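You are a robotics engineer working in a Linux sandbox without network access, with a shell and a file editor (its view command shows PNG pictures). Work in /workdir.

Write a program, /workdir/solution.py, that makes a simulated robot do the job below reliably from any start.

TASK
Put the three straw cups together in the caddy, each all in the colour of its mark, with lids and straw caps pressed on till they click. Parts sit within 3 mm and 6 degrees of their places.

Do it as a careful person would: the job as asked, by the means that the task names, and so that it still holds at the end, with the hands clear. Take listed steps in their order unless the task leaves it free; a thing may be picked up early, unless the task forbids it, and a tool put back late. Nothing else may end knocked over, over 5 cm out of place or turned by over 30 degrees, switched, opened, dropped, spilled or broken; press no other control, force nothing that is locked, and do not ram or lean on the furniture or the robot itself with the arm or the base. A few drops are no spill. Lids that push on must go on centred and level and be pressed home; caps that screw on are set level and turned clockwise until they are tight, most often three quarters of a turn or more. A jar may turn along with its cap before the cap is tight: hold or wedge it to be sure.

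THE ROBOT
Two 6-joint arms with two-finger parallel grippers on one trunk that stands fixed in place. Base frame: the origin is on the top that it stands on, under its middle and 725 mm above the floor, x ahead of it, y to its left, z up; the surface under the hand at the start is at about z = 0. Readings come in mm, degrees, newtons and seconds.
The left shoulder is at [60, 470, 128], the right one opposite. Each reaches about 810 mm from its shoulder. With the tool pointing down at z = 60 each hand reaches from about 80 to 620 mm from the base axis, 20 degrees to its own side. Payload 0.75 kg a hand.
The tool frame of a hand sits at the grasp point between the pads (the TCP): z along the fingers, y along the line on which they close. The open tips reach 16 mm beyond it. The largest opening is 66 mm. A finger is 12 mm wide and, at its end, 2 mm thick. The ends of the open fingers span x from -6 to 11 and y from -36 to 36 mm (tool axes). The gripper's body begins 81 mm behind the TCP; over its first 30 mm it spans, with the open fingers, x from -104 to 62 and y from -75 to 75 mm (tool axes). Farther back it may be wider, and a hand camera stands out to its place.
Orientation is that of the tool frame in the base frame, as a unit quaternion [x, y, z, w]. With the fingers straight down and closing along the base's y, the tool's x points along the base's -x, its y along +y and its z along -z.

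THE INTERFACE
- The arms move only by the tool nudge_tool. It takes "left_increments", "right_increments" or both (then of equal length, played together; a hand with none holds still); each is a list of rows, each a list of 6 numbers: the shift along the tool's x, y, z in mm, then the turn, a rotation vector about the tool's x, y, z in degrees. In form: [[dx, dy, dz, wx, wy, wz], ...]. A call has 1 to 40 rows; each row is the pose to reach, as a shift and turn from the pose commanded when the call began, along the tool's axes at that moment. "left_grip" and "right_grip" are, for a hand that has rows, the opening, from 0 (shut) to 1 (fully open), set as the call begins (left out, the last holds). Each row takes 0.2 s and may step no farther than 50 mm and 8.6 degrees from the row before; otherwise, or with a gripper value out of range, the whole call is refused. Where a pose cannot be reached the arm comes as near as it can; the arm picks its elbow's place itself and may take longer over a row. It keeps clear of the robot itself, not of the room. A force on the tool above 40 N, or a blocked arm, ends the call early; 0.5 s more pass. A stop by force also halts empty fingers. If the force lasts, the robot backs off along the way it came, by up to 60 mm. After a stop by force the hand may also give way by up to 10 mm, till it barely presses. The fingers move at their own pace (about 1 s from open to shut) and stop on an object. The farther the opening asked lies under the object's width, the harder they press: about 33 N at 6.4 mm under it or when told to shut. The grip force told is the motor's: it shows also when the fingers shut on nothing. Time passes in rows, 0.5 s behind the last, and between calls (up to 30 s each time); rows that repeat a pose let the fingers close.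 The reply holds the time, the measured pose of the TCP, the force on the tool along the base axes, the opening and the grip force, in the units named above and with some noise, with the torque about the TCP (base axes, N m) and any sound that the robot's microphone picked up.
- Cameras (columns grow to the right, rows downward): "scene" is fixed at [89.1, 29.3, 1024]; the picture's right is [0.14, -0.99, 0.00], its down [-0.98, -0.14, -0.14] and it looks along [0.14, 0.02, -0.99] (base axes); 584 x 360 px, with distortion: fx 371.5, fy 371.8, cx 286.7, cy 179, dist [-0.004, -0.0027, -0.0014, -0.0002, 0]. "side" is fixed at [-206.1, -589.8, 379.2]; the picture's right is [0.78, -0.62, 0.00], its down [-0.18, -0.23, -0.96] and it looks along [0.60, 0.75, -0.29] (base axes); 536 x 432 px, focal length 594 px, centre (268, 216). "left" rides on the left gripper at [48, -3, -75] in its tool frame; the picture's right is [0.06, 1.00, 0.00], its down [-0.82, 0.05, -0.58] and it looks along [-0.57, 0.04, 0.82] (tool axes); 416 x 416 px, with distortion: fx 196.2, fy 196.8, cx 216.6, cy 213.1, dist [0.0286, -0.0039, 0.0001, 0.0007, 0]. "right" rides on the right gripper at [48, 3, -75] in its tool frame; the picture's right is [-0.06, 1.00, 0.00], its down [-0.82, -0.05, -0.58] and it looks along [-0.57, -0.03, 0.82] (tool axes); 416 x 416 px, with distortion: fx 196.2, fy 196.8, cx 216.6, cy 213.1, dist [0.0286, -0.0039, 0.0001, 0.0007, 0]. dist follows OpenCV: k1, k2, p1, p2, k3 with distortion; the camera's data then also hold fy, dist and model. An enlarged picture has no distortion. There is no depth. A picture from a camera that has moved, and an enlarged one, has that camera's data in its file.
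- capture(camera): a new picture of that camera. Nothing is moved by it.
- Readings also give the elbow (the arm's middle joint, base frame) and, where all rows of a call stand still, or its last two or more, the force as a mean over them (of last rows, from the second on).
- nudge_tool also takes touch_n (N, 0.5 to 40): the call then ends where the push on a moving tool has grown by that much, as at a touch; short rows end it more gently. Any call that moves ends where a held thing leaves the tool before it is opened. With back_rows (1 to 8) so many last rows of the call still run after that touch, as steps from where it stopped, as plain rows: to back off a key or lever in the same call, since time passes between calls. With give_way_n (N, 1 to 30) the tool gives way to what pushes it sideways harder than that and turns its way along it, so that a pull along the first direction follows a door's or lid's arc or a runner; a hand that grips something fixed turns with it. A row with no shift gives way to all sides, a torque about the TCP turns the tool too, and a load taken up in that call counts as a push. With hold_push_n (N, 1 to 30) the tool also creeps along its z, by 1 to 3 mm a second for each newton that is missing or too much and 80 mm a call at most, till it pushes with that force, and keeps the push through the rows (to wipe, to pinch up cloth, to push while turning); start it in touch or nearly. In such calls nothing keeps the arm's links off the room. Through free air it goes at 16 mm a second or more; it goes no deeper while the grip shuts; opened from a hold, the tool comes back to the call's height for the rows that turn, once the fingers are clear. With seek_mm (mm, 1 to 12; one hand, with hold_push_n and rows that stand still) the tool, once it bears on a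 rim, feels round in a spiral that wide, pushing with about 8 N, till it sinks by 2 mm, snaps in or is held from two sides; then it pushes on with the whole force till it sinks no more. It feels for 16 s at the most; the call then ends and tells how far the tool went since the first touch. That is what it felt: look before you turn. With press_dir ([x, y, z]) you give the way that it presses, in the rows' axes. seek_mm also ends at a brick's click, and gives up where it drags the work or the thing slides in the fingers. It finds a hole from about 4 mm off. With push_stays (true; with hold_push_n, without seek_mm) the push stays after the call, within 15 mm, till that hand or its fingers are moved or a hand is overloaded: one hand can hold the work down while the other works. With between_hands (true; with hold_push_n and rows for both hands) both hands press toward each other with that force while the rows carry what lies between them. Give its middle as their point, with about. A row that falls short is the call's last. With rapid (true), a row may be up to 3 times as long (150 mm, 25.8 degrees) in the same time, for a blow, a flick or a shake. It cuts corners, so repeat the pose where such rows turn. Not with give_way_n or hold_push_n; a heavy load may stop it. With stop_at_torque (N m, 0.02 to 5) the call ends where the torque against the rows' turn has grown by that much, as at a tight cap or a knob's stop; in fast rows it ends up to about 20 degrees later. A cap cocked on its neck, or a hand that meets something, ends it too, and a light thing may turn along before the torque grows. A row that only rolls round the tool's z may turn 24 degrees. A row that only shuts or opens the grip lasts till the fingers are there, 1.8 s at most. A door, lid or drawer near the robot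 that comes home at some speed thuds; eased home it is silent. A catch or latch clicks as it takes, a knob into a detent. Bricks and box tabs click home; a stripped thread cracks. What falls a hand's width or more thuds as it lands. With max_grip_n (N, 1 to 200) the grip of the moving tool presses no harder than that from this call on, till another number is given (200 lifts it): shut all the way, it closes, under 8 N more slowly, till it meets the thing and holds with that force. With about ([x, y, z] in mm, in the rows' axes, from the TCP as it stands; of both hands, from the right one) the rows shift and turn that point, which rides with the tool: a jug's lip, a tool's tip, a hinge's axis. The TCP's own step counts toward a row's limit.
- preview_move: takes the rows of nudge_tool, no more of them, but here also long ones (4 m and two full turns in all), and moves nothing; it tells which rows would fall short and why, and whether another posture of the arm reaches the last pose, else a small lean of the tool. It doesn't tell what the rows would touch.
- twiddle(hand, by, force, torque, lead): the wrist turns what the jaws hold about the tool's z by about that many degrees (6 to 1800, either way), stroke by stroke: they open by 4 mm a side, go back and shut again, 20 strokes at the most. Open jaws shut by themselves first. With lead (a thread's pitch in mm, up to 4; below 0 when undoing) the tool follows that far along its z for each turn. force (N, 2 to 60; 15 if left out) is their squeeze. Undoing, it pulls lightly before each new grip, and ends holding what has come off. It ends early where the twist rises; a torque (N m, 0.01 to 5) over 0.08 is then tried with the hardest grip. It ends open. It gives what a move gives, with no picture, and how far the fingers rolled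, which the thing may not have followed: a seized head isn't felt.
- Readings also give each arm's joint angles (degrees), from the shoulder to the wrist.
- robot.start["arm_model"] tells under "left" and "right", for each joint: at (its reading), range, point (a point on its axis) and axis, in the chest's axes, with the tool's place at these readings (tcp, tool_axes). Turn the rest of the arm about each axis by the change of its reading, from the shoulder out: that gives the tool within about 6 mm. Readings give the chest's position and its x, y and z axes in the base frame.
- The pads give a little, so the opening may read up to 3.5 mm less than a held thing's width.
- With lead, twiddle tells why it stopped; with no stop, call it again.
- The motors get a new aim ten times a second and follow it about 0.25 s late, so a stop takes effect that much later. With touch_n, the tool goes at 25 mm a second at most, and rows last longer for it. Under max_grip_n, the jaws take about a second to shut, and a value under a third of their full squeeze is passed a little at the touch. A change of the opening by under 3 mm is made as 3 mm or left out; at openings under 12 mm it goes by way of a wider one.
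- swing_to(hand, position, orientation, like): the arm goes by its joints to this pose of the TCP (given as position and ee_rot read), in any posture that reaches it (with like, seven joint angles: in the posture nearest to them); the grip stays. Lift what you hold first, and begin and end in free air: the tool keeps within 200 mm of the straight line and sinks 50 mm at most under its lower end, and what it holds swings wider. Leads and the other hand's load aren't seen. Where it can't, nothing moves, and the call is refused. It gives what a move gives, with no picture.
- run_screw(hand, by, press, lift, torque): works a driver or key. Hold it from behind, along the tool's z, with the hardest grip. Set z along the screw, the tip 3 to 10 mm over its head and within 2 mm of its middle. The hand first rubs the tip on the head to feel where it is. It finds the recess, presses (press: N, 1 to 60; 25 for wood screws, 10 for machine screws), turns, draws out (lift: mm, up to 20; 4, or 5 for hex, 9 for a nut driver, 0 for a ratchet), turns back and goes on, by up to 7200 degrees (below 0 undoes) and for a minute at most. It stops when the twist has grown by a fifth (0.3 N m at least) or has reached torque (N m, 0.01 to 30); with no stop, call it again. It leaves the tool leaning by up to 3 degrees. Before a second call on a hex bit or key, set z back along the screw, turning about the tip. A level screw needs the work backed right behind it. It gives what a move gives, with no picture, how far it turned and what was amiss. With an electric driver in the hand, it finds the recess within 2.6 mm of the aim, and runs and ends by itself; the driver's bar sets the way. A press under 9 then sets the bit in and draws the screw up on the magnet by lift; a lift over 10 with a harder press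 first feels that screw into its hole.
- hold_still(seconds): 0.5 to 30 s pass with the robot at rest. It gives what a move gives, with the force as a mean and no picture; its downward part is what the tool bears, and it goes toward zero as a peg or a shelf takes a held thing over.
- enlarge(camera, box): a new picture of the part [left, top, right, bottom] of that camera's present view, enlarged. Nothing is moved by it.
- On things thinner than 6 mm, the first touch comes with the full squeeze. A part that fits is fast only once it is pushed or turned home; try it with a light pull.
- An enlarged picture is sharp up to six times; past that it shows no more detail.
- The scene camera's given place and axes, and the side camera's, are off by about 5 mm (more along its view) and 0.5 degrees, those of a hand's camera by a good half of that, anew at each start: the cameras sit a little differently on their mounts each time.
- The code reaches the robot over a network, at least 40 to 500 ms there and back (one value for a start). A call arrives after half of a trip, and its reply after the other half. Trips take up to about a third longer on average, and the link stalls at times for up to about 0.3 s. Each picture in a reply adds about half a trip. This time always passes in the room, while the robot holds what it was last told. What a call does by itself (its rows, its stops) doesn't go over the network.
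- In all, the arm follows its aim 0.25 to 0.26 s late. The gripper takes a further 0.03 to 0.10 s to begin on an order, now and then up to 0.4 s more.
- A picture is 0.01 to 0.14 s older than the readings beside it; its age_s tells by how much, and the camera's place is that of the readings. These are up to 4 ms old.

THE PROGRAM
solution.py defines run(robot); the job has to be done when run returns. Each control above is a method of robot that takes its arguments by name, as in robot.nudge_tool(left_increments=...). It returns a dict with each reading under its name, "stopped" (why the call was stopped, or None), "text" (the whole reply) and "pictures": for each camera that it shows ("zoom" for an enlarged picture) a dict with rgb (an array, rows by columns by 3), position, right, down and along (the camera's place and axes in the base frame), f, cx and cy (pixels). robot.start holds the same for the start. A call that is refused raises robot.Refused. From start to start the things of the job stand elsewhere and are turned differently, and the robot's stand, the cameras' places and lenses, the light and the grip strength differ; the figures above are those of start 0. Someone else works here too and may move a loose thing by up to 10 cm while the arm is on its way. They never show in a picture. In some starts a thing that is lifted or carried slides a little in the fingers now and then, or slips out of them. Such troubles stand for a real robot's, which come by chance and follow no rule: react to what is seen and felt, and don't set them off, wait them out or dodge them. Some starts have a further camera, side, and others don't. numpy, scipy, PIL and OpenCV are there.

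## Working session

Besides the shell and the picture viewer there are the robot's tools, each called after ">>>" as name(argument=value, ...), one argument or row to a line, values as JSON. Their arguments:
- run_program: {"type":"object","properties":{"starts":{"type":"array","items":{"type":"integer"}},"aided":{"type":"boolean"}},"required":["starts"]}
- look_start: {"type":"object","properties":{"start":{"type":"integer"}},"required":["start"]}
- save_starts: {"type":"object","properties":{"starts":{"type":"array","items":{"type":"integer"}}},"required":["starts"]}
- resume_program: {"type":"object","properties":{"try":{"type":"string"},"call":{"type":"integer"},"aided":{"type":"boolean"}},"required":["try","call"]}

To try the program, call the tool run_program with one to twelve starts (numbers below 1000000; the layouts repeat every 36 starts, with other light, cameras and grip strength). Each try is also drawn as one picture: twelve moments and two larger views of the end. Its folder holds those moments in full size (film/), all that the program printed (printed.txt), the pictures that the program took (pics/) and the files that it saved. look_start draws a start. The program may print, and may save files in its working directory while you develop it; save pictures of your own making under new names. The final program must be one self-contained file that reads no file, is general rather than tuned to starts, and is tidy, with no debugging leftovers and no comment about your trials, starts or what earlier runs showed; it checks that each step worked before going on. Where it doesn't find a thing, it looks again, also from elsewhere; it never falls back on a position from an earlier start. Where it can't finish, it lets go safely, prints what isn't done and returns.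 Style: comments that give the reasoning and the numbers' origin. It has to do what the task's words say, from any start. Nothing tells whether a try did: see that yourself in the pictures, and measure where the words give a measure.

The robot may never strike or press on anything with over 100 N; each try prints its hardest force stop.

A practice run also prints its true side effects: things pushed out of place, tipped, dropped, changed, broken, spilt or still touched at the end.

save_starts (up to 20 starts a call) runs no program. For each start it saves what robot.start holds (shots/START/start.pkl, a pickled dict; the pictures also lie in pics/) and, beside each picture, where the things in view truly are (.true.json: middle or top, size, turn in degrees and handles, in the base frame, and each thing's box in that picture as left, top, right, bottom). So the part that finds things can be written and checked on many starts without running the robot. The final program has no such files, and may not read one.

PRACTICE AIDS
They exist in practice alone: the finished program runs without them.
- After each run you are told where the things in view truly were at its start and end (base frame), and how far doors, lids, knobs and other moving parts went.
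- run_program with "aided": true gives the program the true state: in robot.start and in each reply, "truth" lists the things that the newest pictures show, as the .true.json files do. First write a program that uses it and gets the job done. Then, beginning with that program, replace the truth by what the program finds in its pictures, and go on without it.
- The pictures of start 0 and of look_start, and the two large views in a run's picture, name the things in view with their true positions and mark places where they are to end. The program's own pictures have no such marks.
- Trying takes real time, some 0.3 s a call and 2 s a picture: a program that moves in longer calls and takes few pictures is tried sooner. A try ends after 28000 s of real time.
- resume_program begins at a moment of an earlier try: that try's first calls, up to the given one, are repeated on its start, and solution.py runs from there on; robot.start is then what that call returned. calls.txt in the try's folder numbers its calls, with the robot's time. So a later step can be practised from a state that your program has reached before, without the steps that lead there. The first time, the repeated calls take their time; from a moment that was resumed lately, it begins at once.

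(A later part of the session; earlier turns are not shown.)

```bash
cd /workdir && cat src/c_view.py src/d_chain.py src/e_arm.py
```

```text
# ---------------------------------------------------------------- pictures

def ramp(x, zero, one):
    return np.clip((x - zero) / (one - zero), 0, 1)


def tones(colour):
    """The maps to search a colour in, the surest first."""
    return ["deep yellow"] * (colour == "yellow") + [colour]


class View:
    """One picture with the pose of its camera (x right, y down, z along the view)."""

    def __init__(self, picture, camera, wood=None):
        self.camera = camera
        self.rgb = picture["rgb"].astype(np.float32) / 255
        self.size = np.array(self.rgb.shape[1::-1])
        self.f = np.array([picture["f"], picture.get("fy", picture["f"])])
        # The given centre counts from the picture's edge, array indices from the first pixel's middle.
        self.centre = np.array([picture["cx"], picture["cy"]]) - 0.5
        self.dist = np.array(picture.get("dist", np.zeros(5)), float)
        u, _, vt = np.linalg.svd(np.c_[picture["right"], picture["down"], picture["along"]])
        self.given = pose(picture["position"], u @ vt)
        self.T = self.given
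        self.hsv = cv2.cvtColor(cv2.GaussianBlur(self.rgb, (0, 0), 0.8), cv2.COLOR_RGB2HSV)
        self.wood = wood or self.wood_tone()
        self.maps = {}

    def wood_tone(self):
        """Hue and saturation of the table top: they give this camera's colour cast."""
        h, s, v = self.hsv.reshape(-1, 3).T
        wood = (h > 22) & (h < 44) & (s > 0.3) & (s < 0.6) & (v > 0.35) & (v < 0.97)
        return (np.median(h[wood]), np.median(s[wood])) if wood.mean() > 0.03 else (33.0, 0.42)

    def map(self, name):
        """How much each pixel looks like the named colour, from 0 to 1."""
        if name not in self.maps:
            h, s, v = cv2.split(self.hsv)
            if name == "green":
                m = ramp(h, 62, 88) * ramp(h, 175, 155) * ramp(s, 0.08, 0.2) * ramp(s * v, 0.02, 0.06)
            elif name == "purple":
                m = ramp(h, 238, 254) * ramp(h, 360, 340) * ramp(s, 0.08, 0.2) * ramp(s * v, 0.02, 0.06)
            elif name == "yellow":
                # Against wood, yellow is greener in the light and more saturated in the shade.
                score = (h - self.wood[0]) / 12 + (s - self.wood[1]) / 0.45
                m = (ramp(score, 0.55, 1.15) * ramp(h, 76, 66) * ramp(h, self.wood[0] - 3, self.wood[0] + 2)
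                     * np.maximum(ramp(s, 0.25, 0.4), ramp(s, 0.06, 0.14) * ramp(v, 0.82, 0.92))
                     * ramp(s * v, 0.05, 0.1))
                m *= 1 - cv2.dilate(self.map("green"), np.ones((5, 5)))      # green blurred into wood is yellow
            elif name == "deep yellow":
                # Overexposed wood turns pale yellow as its red clips, but keeps its ratio of blue to green.
                ratio, wood = ((1 - s) / (1.001 - s * np.maximum(1 - h / 60, 0)) for h, s in ((h, s), self.wood))
                m = self.map("yellow") * ramp(wood - ratio, 0.02, 0.08)
            elif name == "wood":
                m = (ramp(np.abs(h - self.wood[0]), 14, 9) * ramp(s, self.wood[1] - 0.17, self.wood[1] - 0.1)
                     * ramp(v, 0.15, 0.25))
            elif name == "white":
                m = v * (1 - s)
            elif name == "grey":
                m = 1 - v
            else:
                m = -0.5 * np.log(v + 0.04)
            self.maps[name] = m.astype(np.float32)
        return self.maps[name]

    def pixels(self, C):
        """Pixels of points given in the camera's axes."""
        xy = C[..., :2] / np.maximum(C[..., 2:], 1e-3)
        if self.dist.any():
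            k1, k2, p1, p2, k3 = self.dist
            x, y = xy[..., 0], xy[..., 1]
            r2 = np.minimum(x * x + y * y, 4.0)
            xy = xy * (1 + r2 * (k1 + r2 * (k2 + r2 * k3)))[..., None] + np.stack(
                [2 * p1 * x * y + p2 * (r2 + 2 * x * x), p1 * (r2 + 2 * y * y) + 2 * p2 * x * y], -1)
        return xy * self.f + self.centre

    def project(self, X):
        return self.pixels(apply(inv(self.T), X))

    def flat(self, uv):
        """Points at depth 1, in the camera's axes, that show at these pixels."""
        uv = np.asarray(uv, float)
        C = np.concatenate([(uv - self.centre) / self.f, np.ones(uv.shape[:-1] + (1,))], -1)
        for _ in range(5 if self.dist.any() else 0):
            C[..., :2] += (uv - self.pixels(C)) / self.f
        return C

    def rays(self, uv):
        return self.flat(uv) @ self.T[:3, :3].T

    def on_level(self, uv, z):
        rays = self.rays(uv)
        return self.T[:3, 3] + rays * ((z - self.T[2, 3]) / np.minimum(rays[..., 2:], -1e-3))

    def depth(self, X):
        return (np.asarray(X) - self.T[:3, 3]) @ self.T[:3, 2]

    def inside(self, uv, margin=0):
        return np.all((uv >= margin) & (uv <= self.size - 1 - margin), axis=-1)

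    def sample(self, image, uv):
        uv = uv.astype(np.float32)
        return cv2.remap(image, uv[..., 0], uv[..., 1], cv2.INTER_LINEAR, borderMode=cv2.BORDER_REPLICATE)

    def find_edges(self, name, uv, normal, reach):
        """Where, along each outward normal, the named colour ends: offsets in pixels and weights."""
        s = np.arange(-np.ceil(reach) - 12, np.ceil(reach) + 12.1, 0.5)
        points, at = uv[:, None] + s[None, :, None] * normal[:, None], s[24:-25] + 0.25

        def means(image, *spans):
            """Over each span of pixels before and behind every place looked at."""
            total = np.cumsum(self.sample(image, points), axis=1)
            return [(total[:, 24 + 2 * b:len(s) - 25 + 2 * b] - total[:, 24 + 2 * a:len(s) - 25 + 2 * a]) / (2 * (b - a))
                    for a, b in spans]

        deep, inner, outer = means(self.map(name), (-12, 0), (-2, 0), (0, 2))
        fall = inner - outer
        if name in COLOURS:
            # A glossy rim mirrors wood or caddy and loses its colour, but mostly keeps some contrast.
            contrast = np.linalg.norm(np.subtract(*means(self.rgb, (-2, 0), (0, 2))), axis=2)
            fall = np.maximum(fall, 0.5 * contrast / (contrast + 0.04) * ramp(contrast, 0.03, 0.07)
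                              * ramp(deep - outer, 0.02, 0.2))
        best = np.argmax(fall * (1 - 0.5 * (at / (reach + 1)) ** 2), axis=1)
        rows = np.arange(len(uv))
        strength = fall[rows, best] * (1 if name in COLOURS else 4)
        # The colour maps are not linear, so the edge is placed half way between the colours beside it.
        near = np.arange(-3, 3.1, 0.5)
        offset = at[best]
        for _ in range(2):
            rgb = self.sample(self.rgb, uv[:, None] + (offset[:, None] + near)[..., None] * normal[:, None])
            change = rgb[:, 1:3].mean(1) - rgb[:, -3:-1].mean(1)
            slope = np.maximum(np.einsum("nsc,nc->ns", rgb[:, :-1] - rgb[:, 1:], change), 0) ** 2
            offset = offset + slope @ (near[:-1] + 0.25) / (slope.sum(1) + 1e-12)
        found = uv + offset[:, None] * normal
        good = (np.abs(offset - at[best]) < 2.5) & self.inside(found, 3)
        return offset, ramp(strength, 0.15, 0.5) * good


class Edges:
    """Points of a shape, each matched with the plane through the camera on which it was seen.

    reach is how far to look, in pixels; with 0 it tells what a picture would show, without one.
    """

    def __init__(self, view, shape, T, colour, reach, blockers=()):
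        self.view = view
        to_part = inv(T) @ view.T
        to_camera = inv(to_part)
        eye = to_part[:3, 3]
        kept, self.expected = [], 0
        for name, outline, (X, tangent, outward) in shape.edges(eye, colour):
            C = apply(to_camera, X)
            uv = view.pixels(C)
            ok = (C[:, 2] > 15) & view.inside(uv, 4)
            if not ok.any():
                continue
            X, C, uv = X[ok], C[ok], uv[ok]
            t = unit(view.pixels(apply(to_camera, X + 0.05 * tangent[ok])) - uv)
            normal = np.c_[t[:, 1], -t[:, 0]]
            out = view.pixels(apply(to_camera, X + 0.05 * outward[ok])) - uv
            normal *= np.where((normal * out).sum(1) < 0, -1, 1)[:, None]
            ok = np.ones(len(X), bool)
            beside = view.flat(uv + 2 * normal) * C[:, 2:]
            if outline:
                ok &= np.isinf(shape.hit(eye, beside @ to_part[:3, :3].T))
            for other, T_other, other_colour in blockers:
                M = inv(T_other) @ view.T
                for rays in (beside, view.flat(uv - 2 * normal) * C[:, 2:]):
                    ok &= other.hit(M[:3, 3], rays @ M[:3, :3].T) > (1e9 if other_colour == name else 0.995)
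            if not ok.any():
                continue
            self.expected += ok.sum()
            X, uv, normal, t = X[ok], uv[ok], normal[ok], t[ok]
            offset, weight = view.find_edges(name, uv, normal, reach) if reach else (0 * ok[ok], 1.0 * ok[ok])
            found = uv + offset[:, None] * normal
            at = view.flat(found)
            plane = np.cross(at, view.flat(found + t))
            plane /= (plane * view.flat(found + normal)).sum(1)[:, None]     # so that it reads in pixels
            kept.append((X[weight > 0], plane[weight > 0], weight[weight > 0]))
        empty = (np.zeros((0, 3)), np.zeros((0, 3)), np.zeros(0))
        self.X, self.plane, self.weight = (np.concatenate(part) for part in zip(empty, *kept))

    def residuals(self, T_camera, T):
        """Misfits in pixels, their gradients for a shift of the points, and the points."""
        X = apply(T, self.X)
        C = apply(inv(T_camera), X)
        r = (self.plane * C).sum(1) / C[:, 2]
        return r, (self.plane - r[:, None] * UP) / C[:, 2:] @ T_camera[:3, :3].T, X

    def normal_form(self, T_camera, T, scale):
        """Information and pull for a step of the part (see moved), with outliers weighted down."""
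        r, gradient, X = self.residuals(T_camera, T)
        J = np.c_[gradient, np.cross(X - T[:3, 3], gradient)]
        w = self.weight / (1 + (r / scale) ** 2) ** 2
        # Neighbouring samples err alike: an outline counts as 25 readings of 0.5 px at most.
        w = w / max(1, len(w) / 25) / max(0.5, scale / 2) ** 2
        return J.T @ (J * w[:, None]), -J.T @ (w * r)

    def support(self, T_camera, T, tolerance):
        """How many samples lie on an edge."""
        return self.weight[np.abs(self.residuals(T_camera, T)[0]) < tolerance].sum()


def carried_to(T_from, T_to):
    """The matrix that tells a step about one origin as a step about another."""
    A = np.eye(6)
    A[:3, 3:] = np.cross(np.eye(3), T_to[:3, 3] - T_from[:3, 3]).T
    return A


# ---------------------------------------------------------------- kinematics

JOINTS = [0, 1, 3, 4, 5, 6]     # the third of the seven readings is no joint


def wrapped(angle):
    return (angle + np.pi) % (2 * np.pi) - np.pi


class Chain:
    """An arm as its readings tell it: waist, shoulder, elbow and a wrist whose three axes meet."""

    def __init__(self, model, chest):
        self.limits = np.array(model["range"])[JOINTS] * DEG
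        self.points = np.array(model["point"])[JOINTS] + chest
        self.axes = unit(np.array(model["axis"])[JOINTS])
        u, _, vt = np.linalg.svd(np.array(model["tool_axes"]).T)
        self.tool = pose(np.array(model["tcp"]) + chest, u @ vt)
        # From here on the model holds at all joints 0, where forearm and tool are in line.
        self.tool, self.points, self.axes = self.frames(-np.array(model["at"])[JOINTS] * DEG)
        self.hand_length = np.linalg.norm(self.tool[:3, 3] - self.points[4])

    def frames(self, q):
        """The tool's pose, and a point on each joint's axis with its direction."""
        R, p = np.eye(3), np.zeros(3)
        points, axes = np.empty((6, 3)), np.empty((6, 3))
        for j in range(6):
            points[j], axes[j] = R @ self.points[j] + p, R @ self.axes[j]
            R = R @ rot(self.axes[j] * q[j])
            p = points[j] - R @ self.points[j]
        return pose(p, R) @ self.tool, points, axes

    def forward(self, q):
        return self.frames(q)[0]

    def jacobian(self, q):
        T, points, axes = self.frames(q)
        return np.vstack([np.cross(axes, T[:3, 3] - points).T, axes.T])

    def inverse(self, T):
        """Joint angles with the elbow up and the wrist bent forward, or None out of range."""
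        def angle(a, b, axis):
            a, b = a - axis * (a @ axis), b - axis * (b @ axis)
            return np.arctan2(np.cross(a, b) @ axis, a @ b)

        shoulder, elbow, wrist, axes = self.points[1], self.points[2], self.points[4], self.axes
        aim = T[:3, 3] - self.hand_length * T[:3, 2] - shoulder
        upper, fore = elbow - shoulder, wrist - elbow
        cosine = (aim @ aim - upper @ upper - fore @ fore) / 2 / np.linalg.norm(upper) / np.linalg.norm(fore)
        if abs(cosine) > 0.995:
            return None
        q = np.zeros(6)
        q[0] = angle(np.cross(axes[1], UP) * np.sign(axes[1, 1]), aim, axes[0])
        q[2] = np.sign(axes[2, 1]) * np.arccos(cosine) - angle(upper, fore, axes[2])
        R = rot(axes[0] * q[0])
        q[1] = angle(upper + rot(axes[2] * q[2]) @ fore, R.T @ aim, axes[1])
        R = (R @ rot(axes[1] * q[1]) @ rot(axes[2] * q[2])).T @ T[:3, :3] @ self.tool[:3, :3].T
        pointing = R @ self.tool[:3, 2]
        q[4] = np.arccos(np.clip(pointing @ self.tool[:3, 2], -1, 1))
        q[3] = angle(rot(axes[4] * q[4]) @ self.tool[:3, 2], pointing, axes[3])
        q[5] = rotvec((rot(axes[3] * q[3]) @ rot(axes[4] * q[4])).T @ R) @ axes[5]
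        return q

    def margin(self, q):
        """Degrees to the nearest end of a joint, or to the straight wrist."""
        return min((q - self.limits[:, 0]).min(), (self.limits[:, 1] - q).min(), q[4] - 10 * DEG) / DEG


# ---------------------------------------------------------------- arms

# Measured by sweeping the joints: they yield by SOFT (rad per N m) and stick within +-PLAY of their aim.
SOFT = np.array([0.1, 0.18, 0.055, 0.55, 0.2, 0.5]) * DEG
GIVE = np.array([0.14, 0.17, 0.07, 0.85, 0.45, 1.0]) * DEG      # the same under a push on the fingers
PLAY = np.array([0.13, 0.60, 0.36, 0.15, 0.21, 0.13]) * DEG
PLAY_PER_LOAD = np.array([0, 0.05, 0, 0, 0, 0]) * DEG
LEARNED_MOST = np.array([0.25, 0.7, 0.5, 0.25, 0.3, 0.2]) * DEG
# What the readings may be off by: joint zeros, the seat of the arm, the seat of its camera.
ARM_DOUBT = np.r_[np.array([2, 1.5, 1.5, 4, 2, 2]) * DEG, [2.5] * 3, [0.6 * DEG] * 3, [3.5] * 3, [0.4 * DEG] * 3]
FULL_OPENING = 66.0


class Trouble(Exception):
    """A step did not work; the message says what was seen or felt."""


class Arm:
    """Moves one hand to true poses, allowing for calibration, sag and sticking joints."""

    def __init__(self, station, side):
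        self.station, self.side = station, side
        start = station.robot.start
        self.chain = Chain(start["arm_model"][side], np.round(start["chest position"]))
        self.shoulder = self.chain.points[1]
        self.errors = np.zeros(18)
        self.aim, self.anchored = None, False       # the joints' last command, and whether it is sure
        self.way = np.zeros(6)                      # how each joint last turned
        self.learned = np.zeros((2, 6))             # corrections to both ends of the play
        self.held, self.in_hand = None, None
        self.attempts = 0                           # at fitting the held part as it is gripped now
        self.read(start)

    def read(self, reply):
        """Joint angles come rounded to 0.1 degrees; the tool's place refines them."""
        q = np.array(reply[self.side + "_joint angles"])[JOINTS] * DEG
        T = pose(reply[self.side + "_position"], Rotation.from_quat(reply[self.side + "_ee_rot"]).as_matrix())
        noise = np.array([0.05] * 3 + [0.05 * DEG] * 3)
        A = np.vstack([np.eye(6) / (0.035 * DEG), self.chain.jacobian(q) / noise[:, None]])
        self.q = q + np.linalg.lstsq(A, np.r_[np.zeros(6), gap(self.chain.forward(q), T) / noise], rcond=None)[0]
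        self.width = reply[self.side + "_gripper_width"]
        self.force = np.array(reply.get(self.side + "_mean force", reply[self.side + "_wrist_force"]))

    def seat(self):
        turn = rot(self.errors[9:12])
        return pose(self.errors[6:9] + self.shoulder - turn @ self.shoulder, turn)

    def pose_at(self, q):
        return self.seat() @ self.chain.forward(q + self.errors[:6])

    @property
    def pose(self):
        return self.pose_at(self.q)

    def solve(self, T, margin=2):
        q = self.chain.inverse(inv(self.seat()) @ T)
        if q is None or self.chain.margin(q - self.errors[:6]) < margin:
            return None
        return q - self.errors[:6]

    def camera(self, view):
        """True pose of this hand's camera in a view, and how it changes with each of the errors."""
        T, points, axes = self.chain.frames(view.q + self.errors[:6])
        T = (self.seat() @ T @ inv(self.chain.forward(view.q)) @ view.given
             @ pose(self.errors[12:15], rot(self.errors[15:])))
        A = np.zeros((6, 18))
        A[:3, :6], A[3:, :6] = np.cross(axes, T[:3, 3] - points).T, axes.T
        A[:, 6:12] = carried_to(pose(self.shoulder), T)
        A[:3, 12:15] = A[3:, 15:] = T[:3, :3]
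        return T, A

    def bodies(self, q=None, width=None):
        """Fingers, palm, forearm and upper arm, each with its pose."""
        T, points, _ = self.chain.frames((self.q if q is None else q) + self.errors[:6])
        T, points = self.seat() @ T, apply(self.seat(), points)
        half = (self.width if width is None else width) / 2
        return ([(FINGERS[s], T @ pose([0, s * half, 0])) for s in (1, -1)] + [(PALM, T)]
                + [(LINK, along(points[a], points[b] - points[a])) for a, b in ((2, 4), (1, 2))])

    def sag_and_play(self, q):
        T, points, axes = self.chain.frames(q)
        load = np.zeros(6)
        for kg, at, last in ((0.8, (points[1] + points[2]) / 2, 2), (0.75, 0.4 * points[2] + 0.6 * points[4], 3),
                             (0.9, points[4] + 80 * T[:3, 2], 5)):
            load[:last] += (axes * np.cross(at - points, UP)).sum(1)[:last] * kg * 9.81e-3
        return SOFT * load, PLAY + PLAY_PER_LOAD * np.abs(load)

    def band(self, q):
        """The least and the most by which an aim can lead its joint without moving it."""
        sag, play = self.sag_and_play(q)
        return np.array([sag - play, sag + play]) + self.learned

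    def anchor(self):
        """Rows count from the last command, which no reading tells; swing_to sets one outright."""
        self.aim, self.anchored = self.q + self.sag_and_play(self.q)[0], True
        T = self.chain.forward(self.aim)
        try:
            self.station.call("swing_to", hand=self.side, position=T[:3, 3].tolist(),
                              orientation=Rotation.from_matrix(T[:3, :3]).as_quat().tolist(),
                              like=np.insert(self.aim / DEG, 2, 0).tolist())
        except self.station.robot.Refused:
            self.anchored = False

    def rows_between(self, a, b, speed=49.0):
        """How many rows the way between two postures takes at so many mm a row."""
        step = gap(self.chain.forward(a), self.chain.forward(b))
        return max(np.linalg.norm(step[:3]) / speed, np.linalg.norm(step[3:]) / (8.3 * DEG),
                   np.abs(b - a).max() / (16 * DEG))

    def send(self, aims, **options):
        """Plays joint aims as rows, with more between those that are too far apart for one."""
        spaced = []
        for a, b in zip([self.aim] + aims, aims):
            n = int(self.rows_between(a, b)) + 1
            spaced += [a + (b - a) * (k + 1) / n for k in range(n)]
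        for first in range(0, len(spaced), 40):
            part, back = spaced[first:first + 40], inv(self.chain.forward(self.aim))
            steps = [back @ self.chain.forward(aim) for aim in part]
            rows = [np.r_[D[:3, 3], rotvec(D[:3, :3]) / DEG].tolist() for D in steps]
            reply = self.station.call("nudge_tool", **{self.side + "_increments": rows}, **options)
            self.aim = part[-1]
            if reply["stopped"]:
                self.aim, self.anchored = self.q, False     # a stop sets the command to where the hand is
                break
        return reply["stopped"]

    def follow(self, path, speed=42.0, rest=2, **options):
        """Goes through joint places at speed mm a row, each aim leading its joint by the play.

        The motors' aims tremble by about 0.1 degrees, which would ratchet a joint on while its aim
        rests at an end of the play, so the aims return to the middle. Returns the last leading ones.
        """
        places = np.array([self.q] + list(path))
        rows = np.cumsum([0] + [1e-6 + 1.1 * self.rows_between(a, b, 1.1 * speed) for a, b in zip(places, places[1:])])
        at = np.linspace(0, rows[-1], int(rows[-1]) + 2)
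        if len(at) > 3:     # eases out
            at = np.r_[at[:-1], at[-1] - 0.3 * at[1], at[-1]]
        places = np.array([np.interp(at, rows, column) for column in places.T]).T
        aims, way = [], np.zeros(6)
        for here, q in zip(places, places[1:]):
            low, high = self.band(q)
            way = np.where(np.abs(q - here) > 0.01 * DEG, np.sign(q - here), way)
            lead = (high + low) / 2 + way * (high - low) / 2
            aims += [q + lead] if aims or len(at) < 3 else [here + lead, q + lead]
        self.way = np.where(way != 0, way, self.way)
        stopped = self.send(aims + aims[-1:] * rest + [q + (high + low) / 2] * bool(rest), **options)
        if stopped:
            raise Trouble(f"the {self.side} arm was stopped: {stopped}")
        return aims[-1]

    def straight(self, start, goal, spacing):
        """Joint places along a straight line between two poses, or None if it leaves the reach."""
        step = gap(start, goal)
        n = int(max(np.linalg.norm(step[:3]) / spacing, np.linalg.norm(step[3:]) / (5 * DEG))) + 1
        path = [self.solve(moved(start, step * (k + 1) / n), 0.5) for k in range(n)]
        if any(q is None for q in path) or np.abs(np.diff(path + path[-1:], axis=0)).max() > 40 * DEG:
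            return None
        return path

    def glide(self, goal, spacing=12.0, **options):
        path = self.straight(self.pose, goal, spacing)
        if path is None:
            raise Trouble(f"the {self.side} arm cannot reach along a line")
        return self.follow(path, **options)

    def miss(self, goal, point):
        """How far a point of the tool, and the tool's axes, are from where goal has them."""
        return gap(self.pose @ pose(point), goal @ pose(point))

    def correct(self, goal, point=(0, 0, 0), speed=6.0):
        """One short step to goal; what a joint falls short by goes into the ends of its play.
        Shoulder and elbow have much play, so a slight lean is preferred to turning them back."""
        J = carried_to(self.pose, self.pose @ pose(point)) @ self.chain.jacobian(self.q)
        weights = 1 / np.array([0.3] * 3 + [0.5 * DEG] * 3)
        miss = self.miss(goal, point) * weights
        best = None
        for still in ((), (1,), (2,), (1, 2)):
            used = np.array([j not in still for j in range(6)])
            A = J * weights[:, None] * used
            step = np.linalg.solve(A.T @ A + np.eye(6) / (3 * DEG) ** 2, A.T @ miss)
            cost = np.sum((A @ step - miss) ** 2) + (step * self.way < 0) @ [0, 8.0, 3.0, 0, 0, 0]
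            if best is None or cost < best[0]:
                best = cost, step
        step, start = best[1] * (np.abs(best[1]) > 0.04 * DEG), self.q
        self.follow([start + step], speed)
        gain = np.where((self.q - start) * np.sign(step) > 0.08 * DEG, 0.5, 0.9)
        self.learned += np.array([step < 0, step > 0]) * gain * (start + step - self.q)
        self.learned = np.clip(self.learned, -LEARNED_MOST, LEARNED_MOST)
        DBG('        step', step / DEG, (self.q - start - step) / DEG)

    def settle(self, goal, within, point=(0, 0, 0), height=1.0, tries=5):
        """Corrects till the point is within so many mm sideways and in height."""
        for attempt in range(tries + 1):
            miss = self.miss(goal, point)
            DBG('      settle', miss[:3], miss[3:] / DEG)
            if np.hypot(*miss[:2]) < within and abs(miss[2]) < height and np.linalg.norm(miss[3:]) < 1.5 * DEG:
                return True
            if attempt < tries:
                self.correct(goal, point)
        return False

    def push(self, q, point, newtons):
        """Aims beyond q by as much as each joint gives under a force straight down on the point.
        Aiming lower along a line instead would push sideways by half as much again."""
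        T = self.chain.forward(q)
        torque = (carried_to(T, T @ pose(point)) @ self.chain.jacobian(q))[2] * -newtons / 1000
        sag, play = self.sag_and_play(q)
        aim = q + sag + GIVE * torque + play * np.tanh(torque / 0.3)
        return self.send([self.aim + (aim - self.aim) * min(k / 3, 1) for k in range(1, 5)])

    def grip(self, width, force=200):
        self.send([self.aim], **{self.side + "_grip": float(np.clip(width / FULL_OPENING, 0, 1))}, max_grip_n=force)
```

```bash
cd /workdir && cat src/f_world.py
```

```text
# ---------------------------------------------------------------- what stands where

def information(shift, turn, R=np.eye(3)):
    """Inverse covariance of a step from spreads in mm and degrees along the axes R."""
    A = np.kron(np.eye(2), R)
    return A @ np.diag(1 / np.r_[shift, np.array(turn) * DEG] ** 2) @ A.T


# What is left of a camera's error in one picture once all is calibrated.
VIEW_NOISE = {"scene": information([0.1] * 3, [0.01] * 3), "left": information([0.4] * 3, [0.1] * 3)}
VIEW_NOISE["right"] = VIEW_NOISE["left"]
# The other cameras may be a little off against the working hand's, which sets the frame.
OTHER_VIEW = {"scene": information([1.2] * 3, [0.03] * 3), "left": information([1.5] * 3, [0.3] * 3)}
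OTHER_VIEW["right"] = OTHER_VIEW["left"]
YAWS = np.arange(0, 360, 45) * DEG
SCENE_DOUBT = np.r_[[7.0] * 3, [0.6 * DEG] * 3]


class Thing:
    """A shape at a pose. Its place is believed near `expected`, as firmly as `belief` says."""

    def __init__(self, kind, colour, shape, T):
        self.kind, self.colour, self.shape = kind, colour, shape
        self.name = f"{colour} {kind}" if colour else kind
        self.done = self.clicked = self.handled = False
        self.upturned = kind != "straw" and T[2, 2] < -0.5
        self.fallen = kind in ("beaker", "straw") and not self.upturned and T[2, 2] < 0.9
        self.style = ("upturned " if self.upturned else "fallen " if self.fallen else "") + kind    # how it is gripped
        self.rest_at(T)

    def expect(self, T, belief):
        self.T, self.expected, self.belief = T, T, belief

    def rest_at(self, T, rise=0.1, lean=0.05):
        """On a support mainly place and heading are open; a straw leans a little in its hole."""
        lean = max(lean, 1.5) if self.kind == "straw" and T[2, 2] > 0.9 else lean
        turn = lean if self.kind in SHAPES and T[2, 2] > 0.9 else 25
        self.expect(T, information([15, 15, rise], [lean, lean, turn]))
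        if self.in_holder:
            self.expected = moved(T, np.r_[0, 0, STRAW_IN_HOLDER - T[2, 3], turn_between(T[:3, 2], UP)])

    def turned(self, yaw):
        """Its pose if it were turned on the table about its middle."""
        return pose(self.middle, rot(UP * yaw)) @ pose(-self.middle) @ self.T

    @property
    def middle(self):
        return apply(self.T, self.shape.middle)

    @property
    def corners(self):
        return apply(self.T, self.shape.corners)

    @property
    def in_holder(self):
        return self.kind == "straw" and self.T[2, 2] > 0.95 and abs(self.T[2, 3] - STRAW_IN_HOLDER) < 2.5


def resting(shape, spot, tilt, yaw):
    """Pose of a round part that touches the table under its middle at spot, its top tilted toward yaw."""
    T = along((0, 0, 0), UP * np.cos(tilt) + heading(yaw) * np.sin(tilt))
    return shifted(T, (spot - apply(T, shape.middle)) * [1, 1, 0] - UP * apply(T, shape.corners)[:, 2].min())


class Station:
    """The robot, its cameras and the things found so far."""

    def __init__(self, robot):
        self.robot = robot
        self.arms = {side: Arm(self, side) for side in SIDES}
        self.scene_error = np.zeros(6)
        self.things, self.lost, self.holes = {}, {}, {}
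        self.fixtures = [(MAST, pose())] + [(PLINTH, pose(a.shoulder * [1, 1, 0])) for a in self.arms.values()]
        self.floor = 0.0        # the hands stay above this
        self.clicks = 0
        self.lenses = {name: View(robot.start["pictures"][name], name) for name in ("scene",) + SIDES}
        self.mounts = {side: inv(arm.chain.forward(arm.q)) @ self.lenses[side].given
                       for side, arm in self.arms.items()}

    def call(self, name, **arguments):
        reply = getattr(self.robot, name)(**arguments)
        if "left_position" in reply:
            for arm in self.arms.values():
                arm.read(reply)
        self.clicks += any(text.startswith("heard") and ("snap" in text or "click" in text)
                           for text in reply["text"].splitlines())
        return reply

    def other(self, arm):
        return self.arms["left" if arm.side == "right" else "right"]

    # ---- pictures

    def camera(self, view):
        """Calibrated pose of a view's camera, and its change with all 42 calibration values."""
        A = np.zeros((6, 42))
        if view.camera == "scene":
            A[:, :6] = np.eye(6)
            return moved(view.given, self.scene_error), A
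        first = 6 + 18 * SIDES.index(view.camera)
        T, A[:, first:first + 18] = self.arms[view.camera].camera(view)
        return T, A

    def lens(self, camera, q=None):
        """The camera's whole view as it would be now, or at q, without taking a picture."""
        view = self.lenses[camera]
        if camera != "scene":
            view.q = self.arms[camera].q if q is None else q
            view.given = self.arms[camera].chain.forward(view.q) @ self.mounts[camera]
        view.T = self.camera(view)[0]
        view.arms = {side: (arm.q if side != camera else view.q, arm.width) for side, arm in self.arms.items()}
        return view

    def look(self, camera, points=None, border=12.0):
        """A new picture: the whole view, or enlarged to the points and border mm around them."""
        lens = self.lens(camera)
        if points is None:
            picture = self.call("capture", camera=camera)["pictures"][camera]
        else:
            depth = np.maximum(lens.depth(points), 30)
            uv, pad = lens.project(points), (border * lens.f[0] / depth)[:, None]
            low, high = np.maximum((uv - pad).min(0), 0), np.minimum((uv + pad).max(0), lens.size)
            half = np.minimum(lens.size * max(((high - low) / lens.size).max(), 1 / 6), lens.size) / 2
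            middle = np.clip((low + high) / 2, half, lens.size - half)
            corners = [int(round(v)) for v in np.r_[middle - half, middle + half]]
            picture = self.call("enlarge", camera=camera, box=corners)["pictures"]["zoom"]
        view = View(picture, camera, None if points is None else lens.wood)
        if points is None:
            lens.wood = view.wood
        view.q = self.arms[camera].q if camera != "scene" else None
        view.noise = VIEW_NOISE[camera]
        self.reset([view])
        view.arms = {side: (arm.q, arm.width) for side, arm in self.arms.items()}
        return view

    def in_the_way(self, view, without=None):
        """Shape, pose and colour of all that is known to show in a view."""
        found = [(t.shape, t.T, t.colour) for t in self.things.values() if t.name != without]
        found += [(shape, T, None) for shape, T in self.fixtures]
        for side, (q, width) in view.arms.items():
            bodies = self.arms[side].bodies(q, width - 1.5)
            found += [(shape, T, None) for shape, T in (bodies[:2] if side == view.camera else bodies)]
        return found

    def blockers(self, view, thing):
        """What may hide part of a thing in a view."""
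        found = self.in_the_way(view, thing.name)
        if thing.in_holder and "holder" not in self.things:
            found.append((HOLDER, pose(thing.T[:3, 3] * [1, 1, 0]), None))

        def cone(shape, T):
            ray = apply(T, shape.middle) - view.T[:3, 3]
            return unit(ray), np.arcsin(shape.radius / np.linalg.norm(ray)) if shape.radius < np.linalg.norm(ray) else np.pi

        ray, angle = cone(thing.shape, thing.T)
        cones = [cone(shape, T) for shape, T, _ in found]
        return [b for b, (r, a) in zip(found, cones) if np.arccos(np.clip(r @ ray, -1, 1)) < a + angle]

    def edges(self, view, thing, mm):
        """A thing's edges in a view, looked for within mm of where they should be; None out of view."""
        depth = view.depth(thing.middle)
        if depth < 20 or not view.inside(view.project(thing.middle), -thing.shape.radius * view.f[0] / depth):
            return None
        reach = float(np.clip(mm * view.f[0] / depth, 2, 70)) if mm else 0
        edges = Edges(view, thing.shape, thing.T, thing.colour, reach, self.blockers(view, thing))
        edges.reach, edges.thing, edges.tolerance = reach, thing, 0.8 + 0.35 * view.f[0] / depth
        return edges

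    def filled(self, thing, views):
        """The share of a part's body that shows its colour, or None where it is hidden."""
        values = []
        for view in views:
            X = apply(thing.T, thing.shape.core)
            seen = view.inside(view.project(X), 2) & (view.depth(X) > 20)
            for shape, T, _ in self.blockers(view, thing) if seen.any() else ():
                eye = apply(inv(T), view.T[:3, 3])
                seen &= shape.hit(eye, apply(inv(T), X) - eye, 1.5) > 0.995
            values += list(view.sample(view.map(thing.colour), view.project(X)[None])[0, seen] > 0.5)
        return np.mean(values) if len(values) > 3 else None

    def shows(self, thing, views):
        """After a fit: is it there? A good outline is enough, as a glossy face can mirror its colour away."""
        filled = None if thing.kind == "caddy" else self.filled(thing, views)
        return thing.match > 0.55 or (thing.match > 0.35 and (filled is None or filled > 0.4))

    # ---- fitting

    def fit(self, things, views, reaches=(4, 2, 1), calibrate=False, noise=None):
        """Least squares over the things' poses, each picture's own error and, if asked, the calibration.

        Returns for each thing how many samples of its outline lie on an edge, and how many should.
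        """
        n = 42 + 6 * (len(things) + len(views))
        slots = {id(x): slice(42 + 6 * k, 48 + 6 * k) for k, x in enumerate(list(things) + list(views))}
        doubt = np.r_[SCENE_DOUBT, ARM_DOUBT, ARM_DOUBT]
        for mm in reaches:
            sightings = [e for e in (self.edges(v, t, mm) for v in views for t in things) if e]
            for _ in range(3):
                H, pull = np.zeros((n, n)), np.zeros(n)
                H[:42, :42] = np.diag(1 / doubt ** 2)
                pull[:42] = -calibrate * np.r_[self.scene_error, self.arms["left"].errors, self.arms["right"].errors] / doubt ** 2
                for thing in things:
                    s = slots[id(thing)]
                    H[s, s], pull[s] = thing.belief, thing.belief @ gap(thing.T, thing.expected)
                chains = {}
                for view in views:
                    s = slots[id(view)]
                    H[s, s] = view.noise if noise is None else noise
                    pull[s] = -H[s, s] @ view.offset
                    chains[id(view)] = np.zeros((6, n))
                    chains[id(view)][:, s] = np.eye(6)
                    if calibrate:
                        chains[id(view)][:, :42] = self.camera(view)[1]
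                for e in sightings:
                    h, g = e.normal_form(e.view.T, e.thing.T, max(e.reach / 2, 1.0))
                    A = -carried_to(e.view.T, e.thing.T) @ chains[id(e.view)]
                    A[:, slots[id(e.thing)]] += np.eye(6)
                    H += A.T @ h @ A
                    pull += A.T @ g
                step = np.linalg.solve(H, pull)
                self.scene_error += step[:6]
                for k, side in enumerate(SIDES):
                    self.arms[side].errors += step[6 + 18 * k:24 + 18 * k]
                for thing in things:
                    thing.T = moved(thing.T, step[slots[id(thing)]])
                for view in views:
                    view.offset = view.offset + step[slots[id(view)]]
                    view.T = moved(self.camera(view)[0], view.offset)
        covariance = np.linalg.inv(H)
        counts = np.zeros((len(things), 2))
        for e in sightings:
            counts[things.index(e.thing)] += e.support(e.view.T, e.thing.T, e.tolerance), e.expected
        for thing, (seen, expected) in zip(things, counts):
            thing.seen, thing.match = seen, seen / (expected + 4)
            thing.covariance = covariance[slots[id(thing)], slots[id(thing)]]
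        self.covariance = covariance[:42, :42]

    def reset(self, views):
        """Takes back what a fit has put down to the pictures' own errors."""
        for view in views:
            view.offset, view.T = np.zeros(6), self.camera(view)[0]

    def fit_alone(self, thing, views, reaches):
        """Fits one thing with the cameras taken as they are."""
        for mm in reaches:
            sightings = [e for e in (self.edges(v, thing, mm) for v in views) if e]
            for _ in range(3):
                H, pull = thing.belief.copy(), thing.belief @ gap(thing.T, thing.expected)
                for e in sightings:
                    h, g = e.normal_form(e.view.T, thing.T, max(e.reach / 2, 1.0))
                    H, pull = H + h, pull + g
                thing.T = moved(thing.T, np.linalg.solve(H, pull))
        thing.seen = sum(e.support(e.view.T, thing.T, e.tolerance) for e in sightings)
        thing.match = thing.seen / (sum(e.expected for e in sightings) + 8)
        return thing

    # ---- finding

    @staticmethod
    def blobs(view, names):
        """The pixels of each patch in the named maps."""
        for name in names:
            _, labels, stats, _ = cv2.connectedComponentsWithStats((view.map(name) > 0.5).astype(np.uint8))
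            for k, (x, y, w, h, area) in enumerate(stats):
                if k and area >= 10:
                    rows, columns = np.nonzero(labels[y:y + h, x:x + w] == k)
                    yield np.c_[columns + x, rows + y].astype(float)

    def find_caddy(self, view):
        """Three marks of different colours in a row at the wells' pitch, on a white block."""
        marks = []
        for colour in COLOURS:
            spots = [(view.on_level(b.mean(0), CADDY_TOP), len(b)) for b in self.blobs(view, tones(colour))]
            marks.append([p for p, area in spots if on_table(p)
                          and 200 < area * (view.depth(p) / view.f[0]) ** 2 < 2500])
        best = None
        for order in ((0, 1, 2), (1, 0, 2), (0, 2, 1)):
            for a, b, c in itertools.product(*(marks[k] for k in order)):
                if abs(np.linalg.norm(c - a) - 2 * WELL_PITCH) > 25 or np.linalg.norm(a + c - 2 * b) > 25:
                    continue
                for way in (1, -1):
                    R = rot(UP * np.arctan2(*(way * (c - a))[1::-1]))
                    caddy = Thing("caddy", None, Caddy([COLOURS[k] for k in order[::way]]),
                                  pose((a + b + c) / 3 - R @ [0, MARK_Y, CADDY_TOP], R))
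                    caddy.expect(caddy.T, information([15, 15, 12], [1, 1, 10]))
                    self.fit_alone(caddy, [view], (10, 6, 3))
                    if caddy.match > 0.5 and (best is None or caddy.match > best.match):
                        best = caddy
        return best

    def guesses(self, view, kind, colour):
        """Poses in which a part, as parts are laid out, would explain one of the patches of its colour."""
        if kind == "straw":
            # The holder's wood may be as yellow as a straw, so its free holes are tried as well.
            feet = [t.T[:3, 3] for t in self.things.values() if t.in_holder]
            for a, b in itertools.permutations(feet, 2):
                yield pose(a + unit(b - a) * HOLDER_PITCH * (1 if np.linalg.norm(b - a) > 75 else -1))
        least, most = {"beaker": (1000, 9000), "lid": (700, 5000), "cap": (90, 800), "straw": (50, 2200)}[kind]
        for blob in self.blobs(view, tones(colour)):
            p = view.on_level(blob.mean(0), {"beaker": 44, "lid": 10, "cap": 8.5, "straw": 90}[kind])
            if not on_table(p) or not least < len(blob) * (view.depth(p) / view.f[0]) ** 2 < most:
                continue
            if kind == "straw":
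                # Of an upright thing, the top shows farthest from the point below the camera.
                tops = view.on_level(blob, STRAW_IN_HOLDER + STRAW.length - 6)
                far = np.linalg.norm((tops - view.T[:3, 3])[:, :2], axis=1)
                yield pose(np.r_[tops[far > far.max() - 11].mean(0)[:2], STRAW_IN_HOLDER])
            elif kind == "cap":
                yield from (resting(CAP, p, LYING[kind], yaw) for yaw in YAWS)
            else:
                yield pose(p * [1, 1, 0])

    def find(self, kind, colour, views):
        """The best account of a part in these views, or None. Pictures on the leaflets fail
        because their outlines do not fit the part from more than one side."""
        tried, best = [], None
        for view in views:
            for T in self.guesses(view, kind, colour):
                if any(np.linalg.norm(T[:3, 3] - t[:3, 3]) < 5 and T[:3, 2] @ t[:3, 2] > 0.97 for t in tried):
                    continue
                part = Thing(kind, colour, SHAPES[kind], T)
                if self.overlaps(part) or (self.filled(part, [view]) or 0) < 0.25:
                    continue
                self.fit_alone(part, [view], (6, 3, 1.5))
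                if part.match < 0.4 or (self.filled(part, [view]) or 0) < 0.6 or self.overlaps(part):
                    continue
                tried += [T, part.T]
                self.fit_alone(part, views, (2.5, 1.2))
                if part.match > 0.45 and (best is None or part.match > best.match):
                    best = part
        return best

    def turn_round(self, cap, views):
        """From afar a lying cap's two ends look alike: takes it end for end if that fits better."""
        ways = [self.fit_alone(Thing("cap", cap.colour, CAP, cap.turned(yaw)), views, (3, 1.5, 1)) for yaw in (0, np.pi)]
        DBG('    ends', cap.name, ways[0].match, ways[1].match)
        if abs(cap.T[2, 2]) < 0.3 and ways[1].match > ways[0].match:
            cap.rest_at(ways[1].T)
            return True
        return False

    def overlaps(self, part):
        others = [(t.shape, t.T) for t in self.things.values() if t.name != part.name]
        others += [f for f in self.fixtures if f[0] is LEAFLET]
        return any(shape.distance(apply(inv(T), part.middle)) < -3 for shape, T in others)

    def in_sight(self, view, X, margin=0):
        """For each point: is it in the picture with nothing known in front of it?"""
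        seen = view.inside(view.project(X)) & (view.depth(X) > 50)
        for shape, T, _ in self.in_the_way(view):
            eye = apply(inv(T), view.T[:3, 3])
            seen &= shape.hit(eye, apply(inv(T), X) - eye, margin) > 0.999
        return seen

    def find_leaflets(self, views):
        """Leaning sheets: paper all over their face, and bare wood before and beside their foot."""
        masks = []
        for view in views:
            grid = np.stack(np.meshgrid(*(np.arange(0, n, 4) + 1.5 for n in view.size)), -1)
            free = self.in_sight(view, view.on_level(grid.reshape(-1, 2), 0)).reshape(grid.shape[:2])
            free = cv2.resize(cv2.erode(free.astype(np.uint8), np.ones((3, 3))), tuple(view.size)).astype(np.float32)
            masks.append((cv2.blur(1 - view.map("wood"), (3, 3)) * free, free))

        def scores(places, band):
            across, low = np.linspace(band - 210, 210 - band, 13), np.linspace(0.02, 0.25, 5)
            face = [[134 * u, y, 265 * u] for u in (band / 300, band / 150, 0.3, 0.55) for y in across]
            front = [[-band, y, 0] for y in across]
            beside = [[134 * u, s * (210 + band), 265 * u] for u in low for s in (-1, 1)]
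            c, s, means = np.cos(places[:, 2:]), np.sin(places[:, 2:]), []
            for X in map(np.array, (face, front, beside)):
                X = np.stack([places[:, :1] + c * X[:, 0] - s * X[:, 1], places[:, 1:2] + s * X[:, 0] + c * X[:, 1],
                              0 * c + X[:, 2]], -1)
                total, count = np.zeros(X.shape[:2]), np.zeros(X.shape[:2])
                for view, (paper, free) in zip(views, masks):
                    uv = view.project(X)
                    shown = view.inside(uv) & (view.depth(X) > 50)
                    total, count = total + view.sample(paper, uv) * shown, count + view.sample(free, uv) * shown
                # What cannot be seen counts as neither.
                means.append(((total + 0.05) / (count + 0.1)).mean(1))
            return means[0] - (means[1] + means[2]) / 2

        grid = box(np.arange(420, 620, 14), np.arange(-750, 400, 20), np.array([-8, 0, 8]) * DEG)
        values, found = scores(grid, 18), []
        while values.max() > 0.3 and len(found) < 2:
            fine = grid[np.argmax(values)] + box(range(-15, 16, 3), range(-24, 25, 4), np.arange(-6, 7, 1.5) * DEG)
            x, y, yaw = fine[np.argmax(scores(fine, 5))]
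            found.append((LEAFLET, pose([x, y, 0], rot(UP * yaw))))
            values[np.abs(grid[:, 1] - y) < 400] = 0
        return found

    def map_table(self, views):
        """Notes where bare wood was seen, or a part that will be taken away. Large dark patches
        elsewhere, such as a slate with food on it, are returned as low boxes."""
        cells = box(np.arange(0, 600, 5), np.arange(-600, 600, 5), [0]).reshape(120, 240, 3)
        wood, dark = np.zeros((2, 120, 240))
        for view in views:
            uv = view.project(cells)
            seen = self.in_sight(view, cells.reshape(-1, 3), 8).reshape(wood.shape)
            seen &= unit(view.T[:3, 3] - cells)[..., 2] > 0.45
            grey = (view.hsv[..., 1] < 0.28) & (view.hsv[..., 2] < 0.6)
            wood += seen * view.sample(view.map("wood") + view.map("yellow") - view.map("deep yellow"), uv)
            dark += seen * view.sample(grey.astype(np.float32), uv)
        parts = cKDTree(np.vstack([t.corners[:, :2] for t in self.things.values() if t.colour]))
        self.unknown = cKDTree(cells[(wood <= dark) & (parts.query(cells[..., :2])[0] > 27)][:, :2])
        patches = cv2.morphologyEx(((dark > 0.5) & (wood < 0.5)).astype(np.uint8), cv2.MORPH_OPEN, np.ones((2, 2)))
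        patches = cv2.morphologyEx(patches, cv2.MORPH_CLOSE, np.ones((9, 9)))       # across the food
        count, labels, stats, _ = cv2.connectedComponentsWithStats(patches)
        found = []
        for k in range(1, count):
            if stats[k, 4] * 25 > 4000:
                corners = cv2.boxPoints(cv2.minAreaRect(cells[labels == k][:, :2].astype(np.float32)))
                found.append((Solid([[(x, y, z) for x, y in corners for z in (0, CLUTTER)]]), pose()))
        return found

    def align(self, view, things, span):
        """First guess for an uncalibrated hand: the turn about the fingertips, within span degrees,
        that lays the known things on their colours."""
        marks = {colour: [] for colour in COLOURS + ("white",)}
        for t in things:
            if t.kind == "caddy":
                for x, colour in zip((-WELL_PITCH, 0, WELL_PITCH), t.shape.marks):
                    marks[colour].append(apply(t.T, ring(7, CADDY_TOP, 12, (x, MARK_Y))))
                marks["white"].append(apply(t.T, box((-118, -41, 41, 118), (-42, -20, 5, 25, 42), (CADDY_TOP,))))
            elif t.kind == "lid":
                marks[t.colour].append(apply(t.T, ring(21, 12, 8)))
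            elif t.kind == "beaker":
                marks[t.colour].append(apply(t.T, np.vstack([ring(18, 20, 4), ring(20, 75, 4)])))
        turns = box(*[np.linspace(-span, span, 11) * DEG] * 3)
        R, tip = Rotation.from_rotvec(turns).as_matrix(), self.arms[view.camera].pose_at(view.q)[:3, 3]
        score = -np.sum(turns ** 2, axis=1) / (span * DEG) ** 2
        for colour, points in marks.items():
            uv = view.project(np.einsum("ni,kij->knj", np.vstack(points) - tip, R) + tip)
            score += (view.sample(cv2.GaussianBlur(view.map(colour), (0, 0), 2), uv) * view.inside(uv)).sum(1)
        best = R[np.argmax(score)]
        turned = pose(tip - best @ tip, best) @ view.T
        view.offset, view.T = gap(self.camera(view)[0], turned), turned


def on_table(p):
    """Within the arms' common reach on the table."""
    return -100 < p[0] < 680 and abs(p[1]) < 580
```

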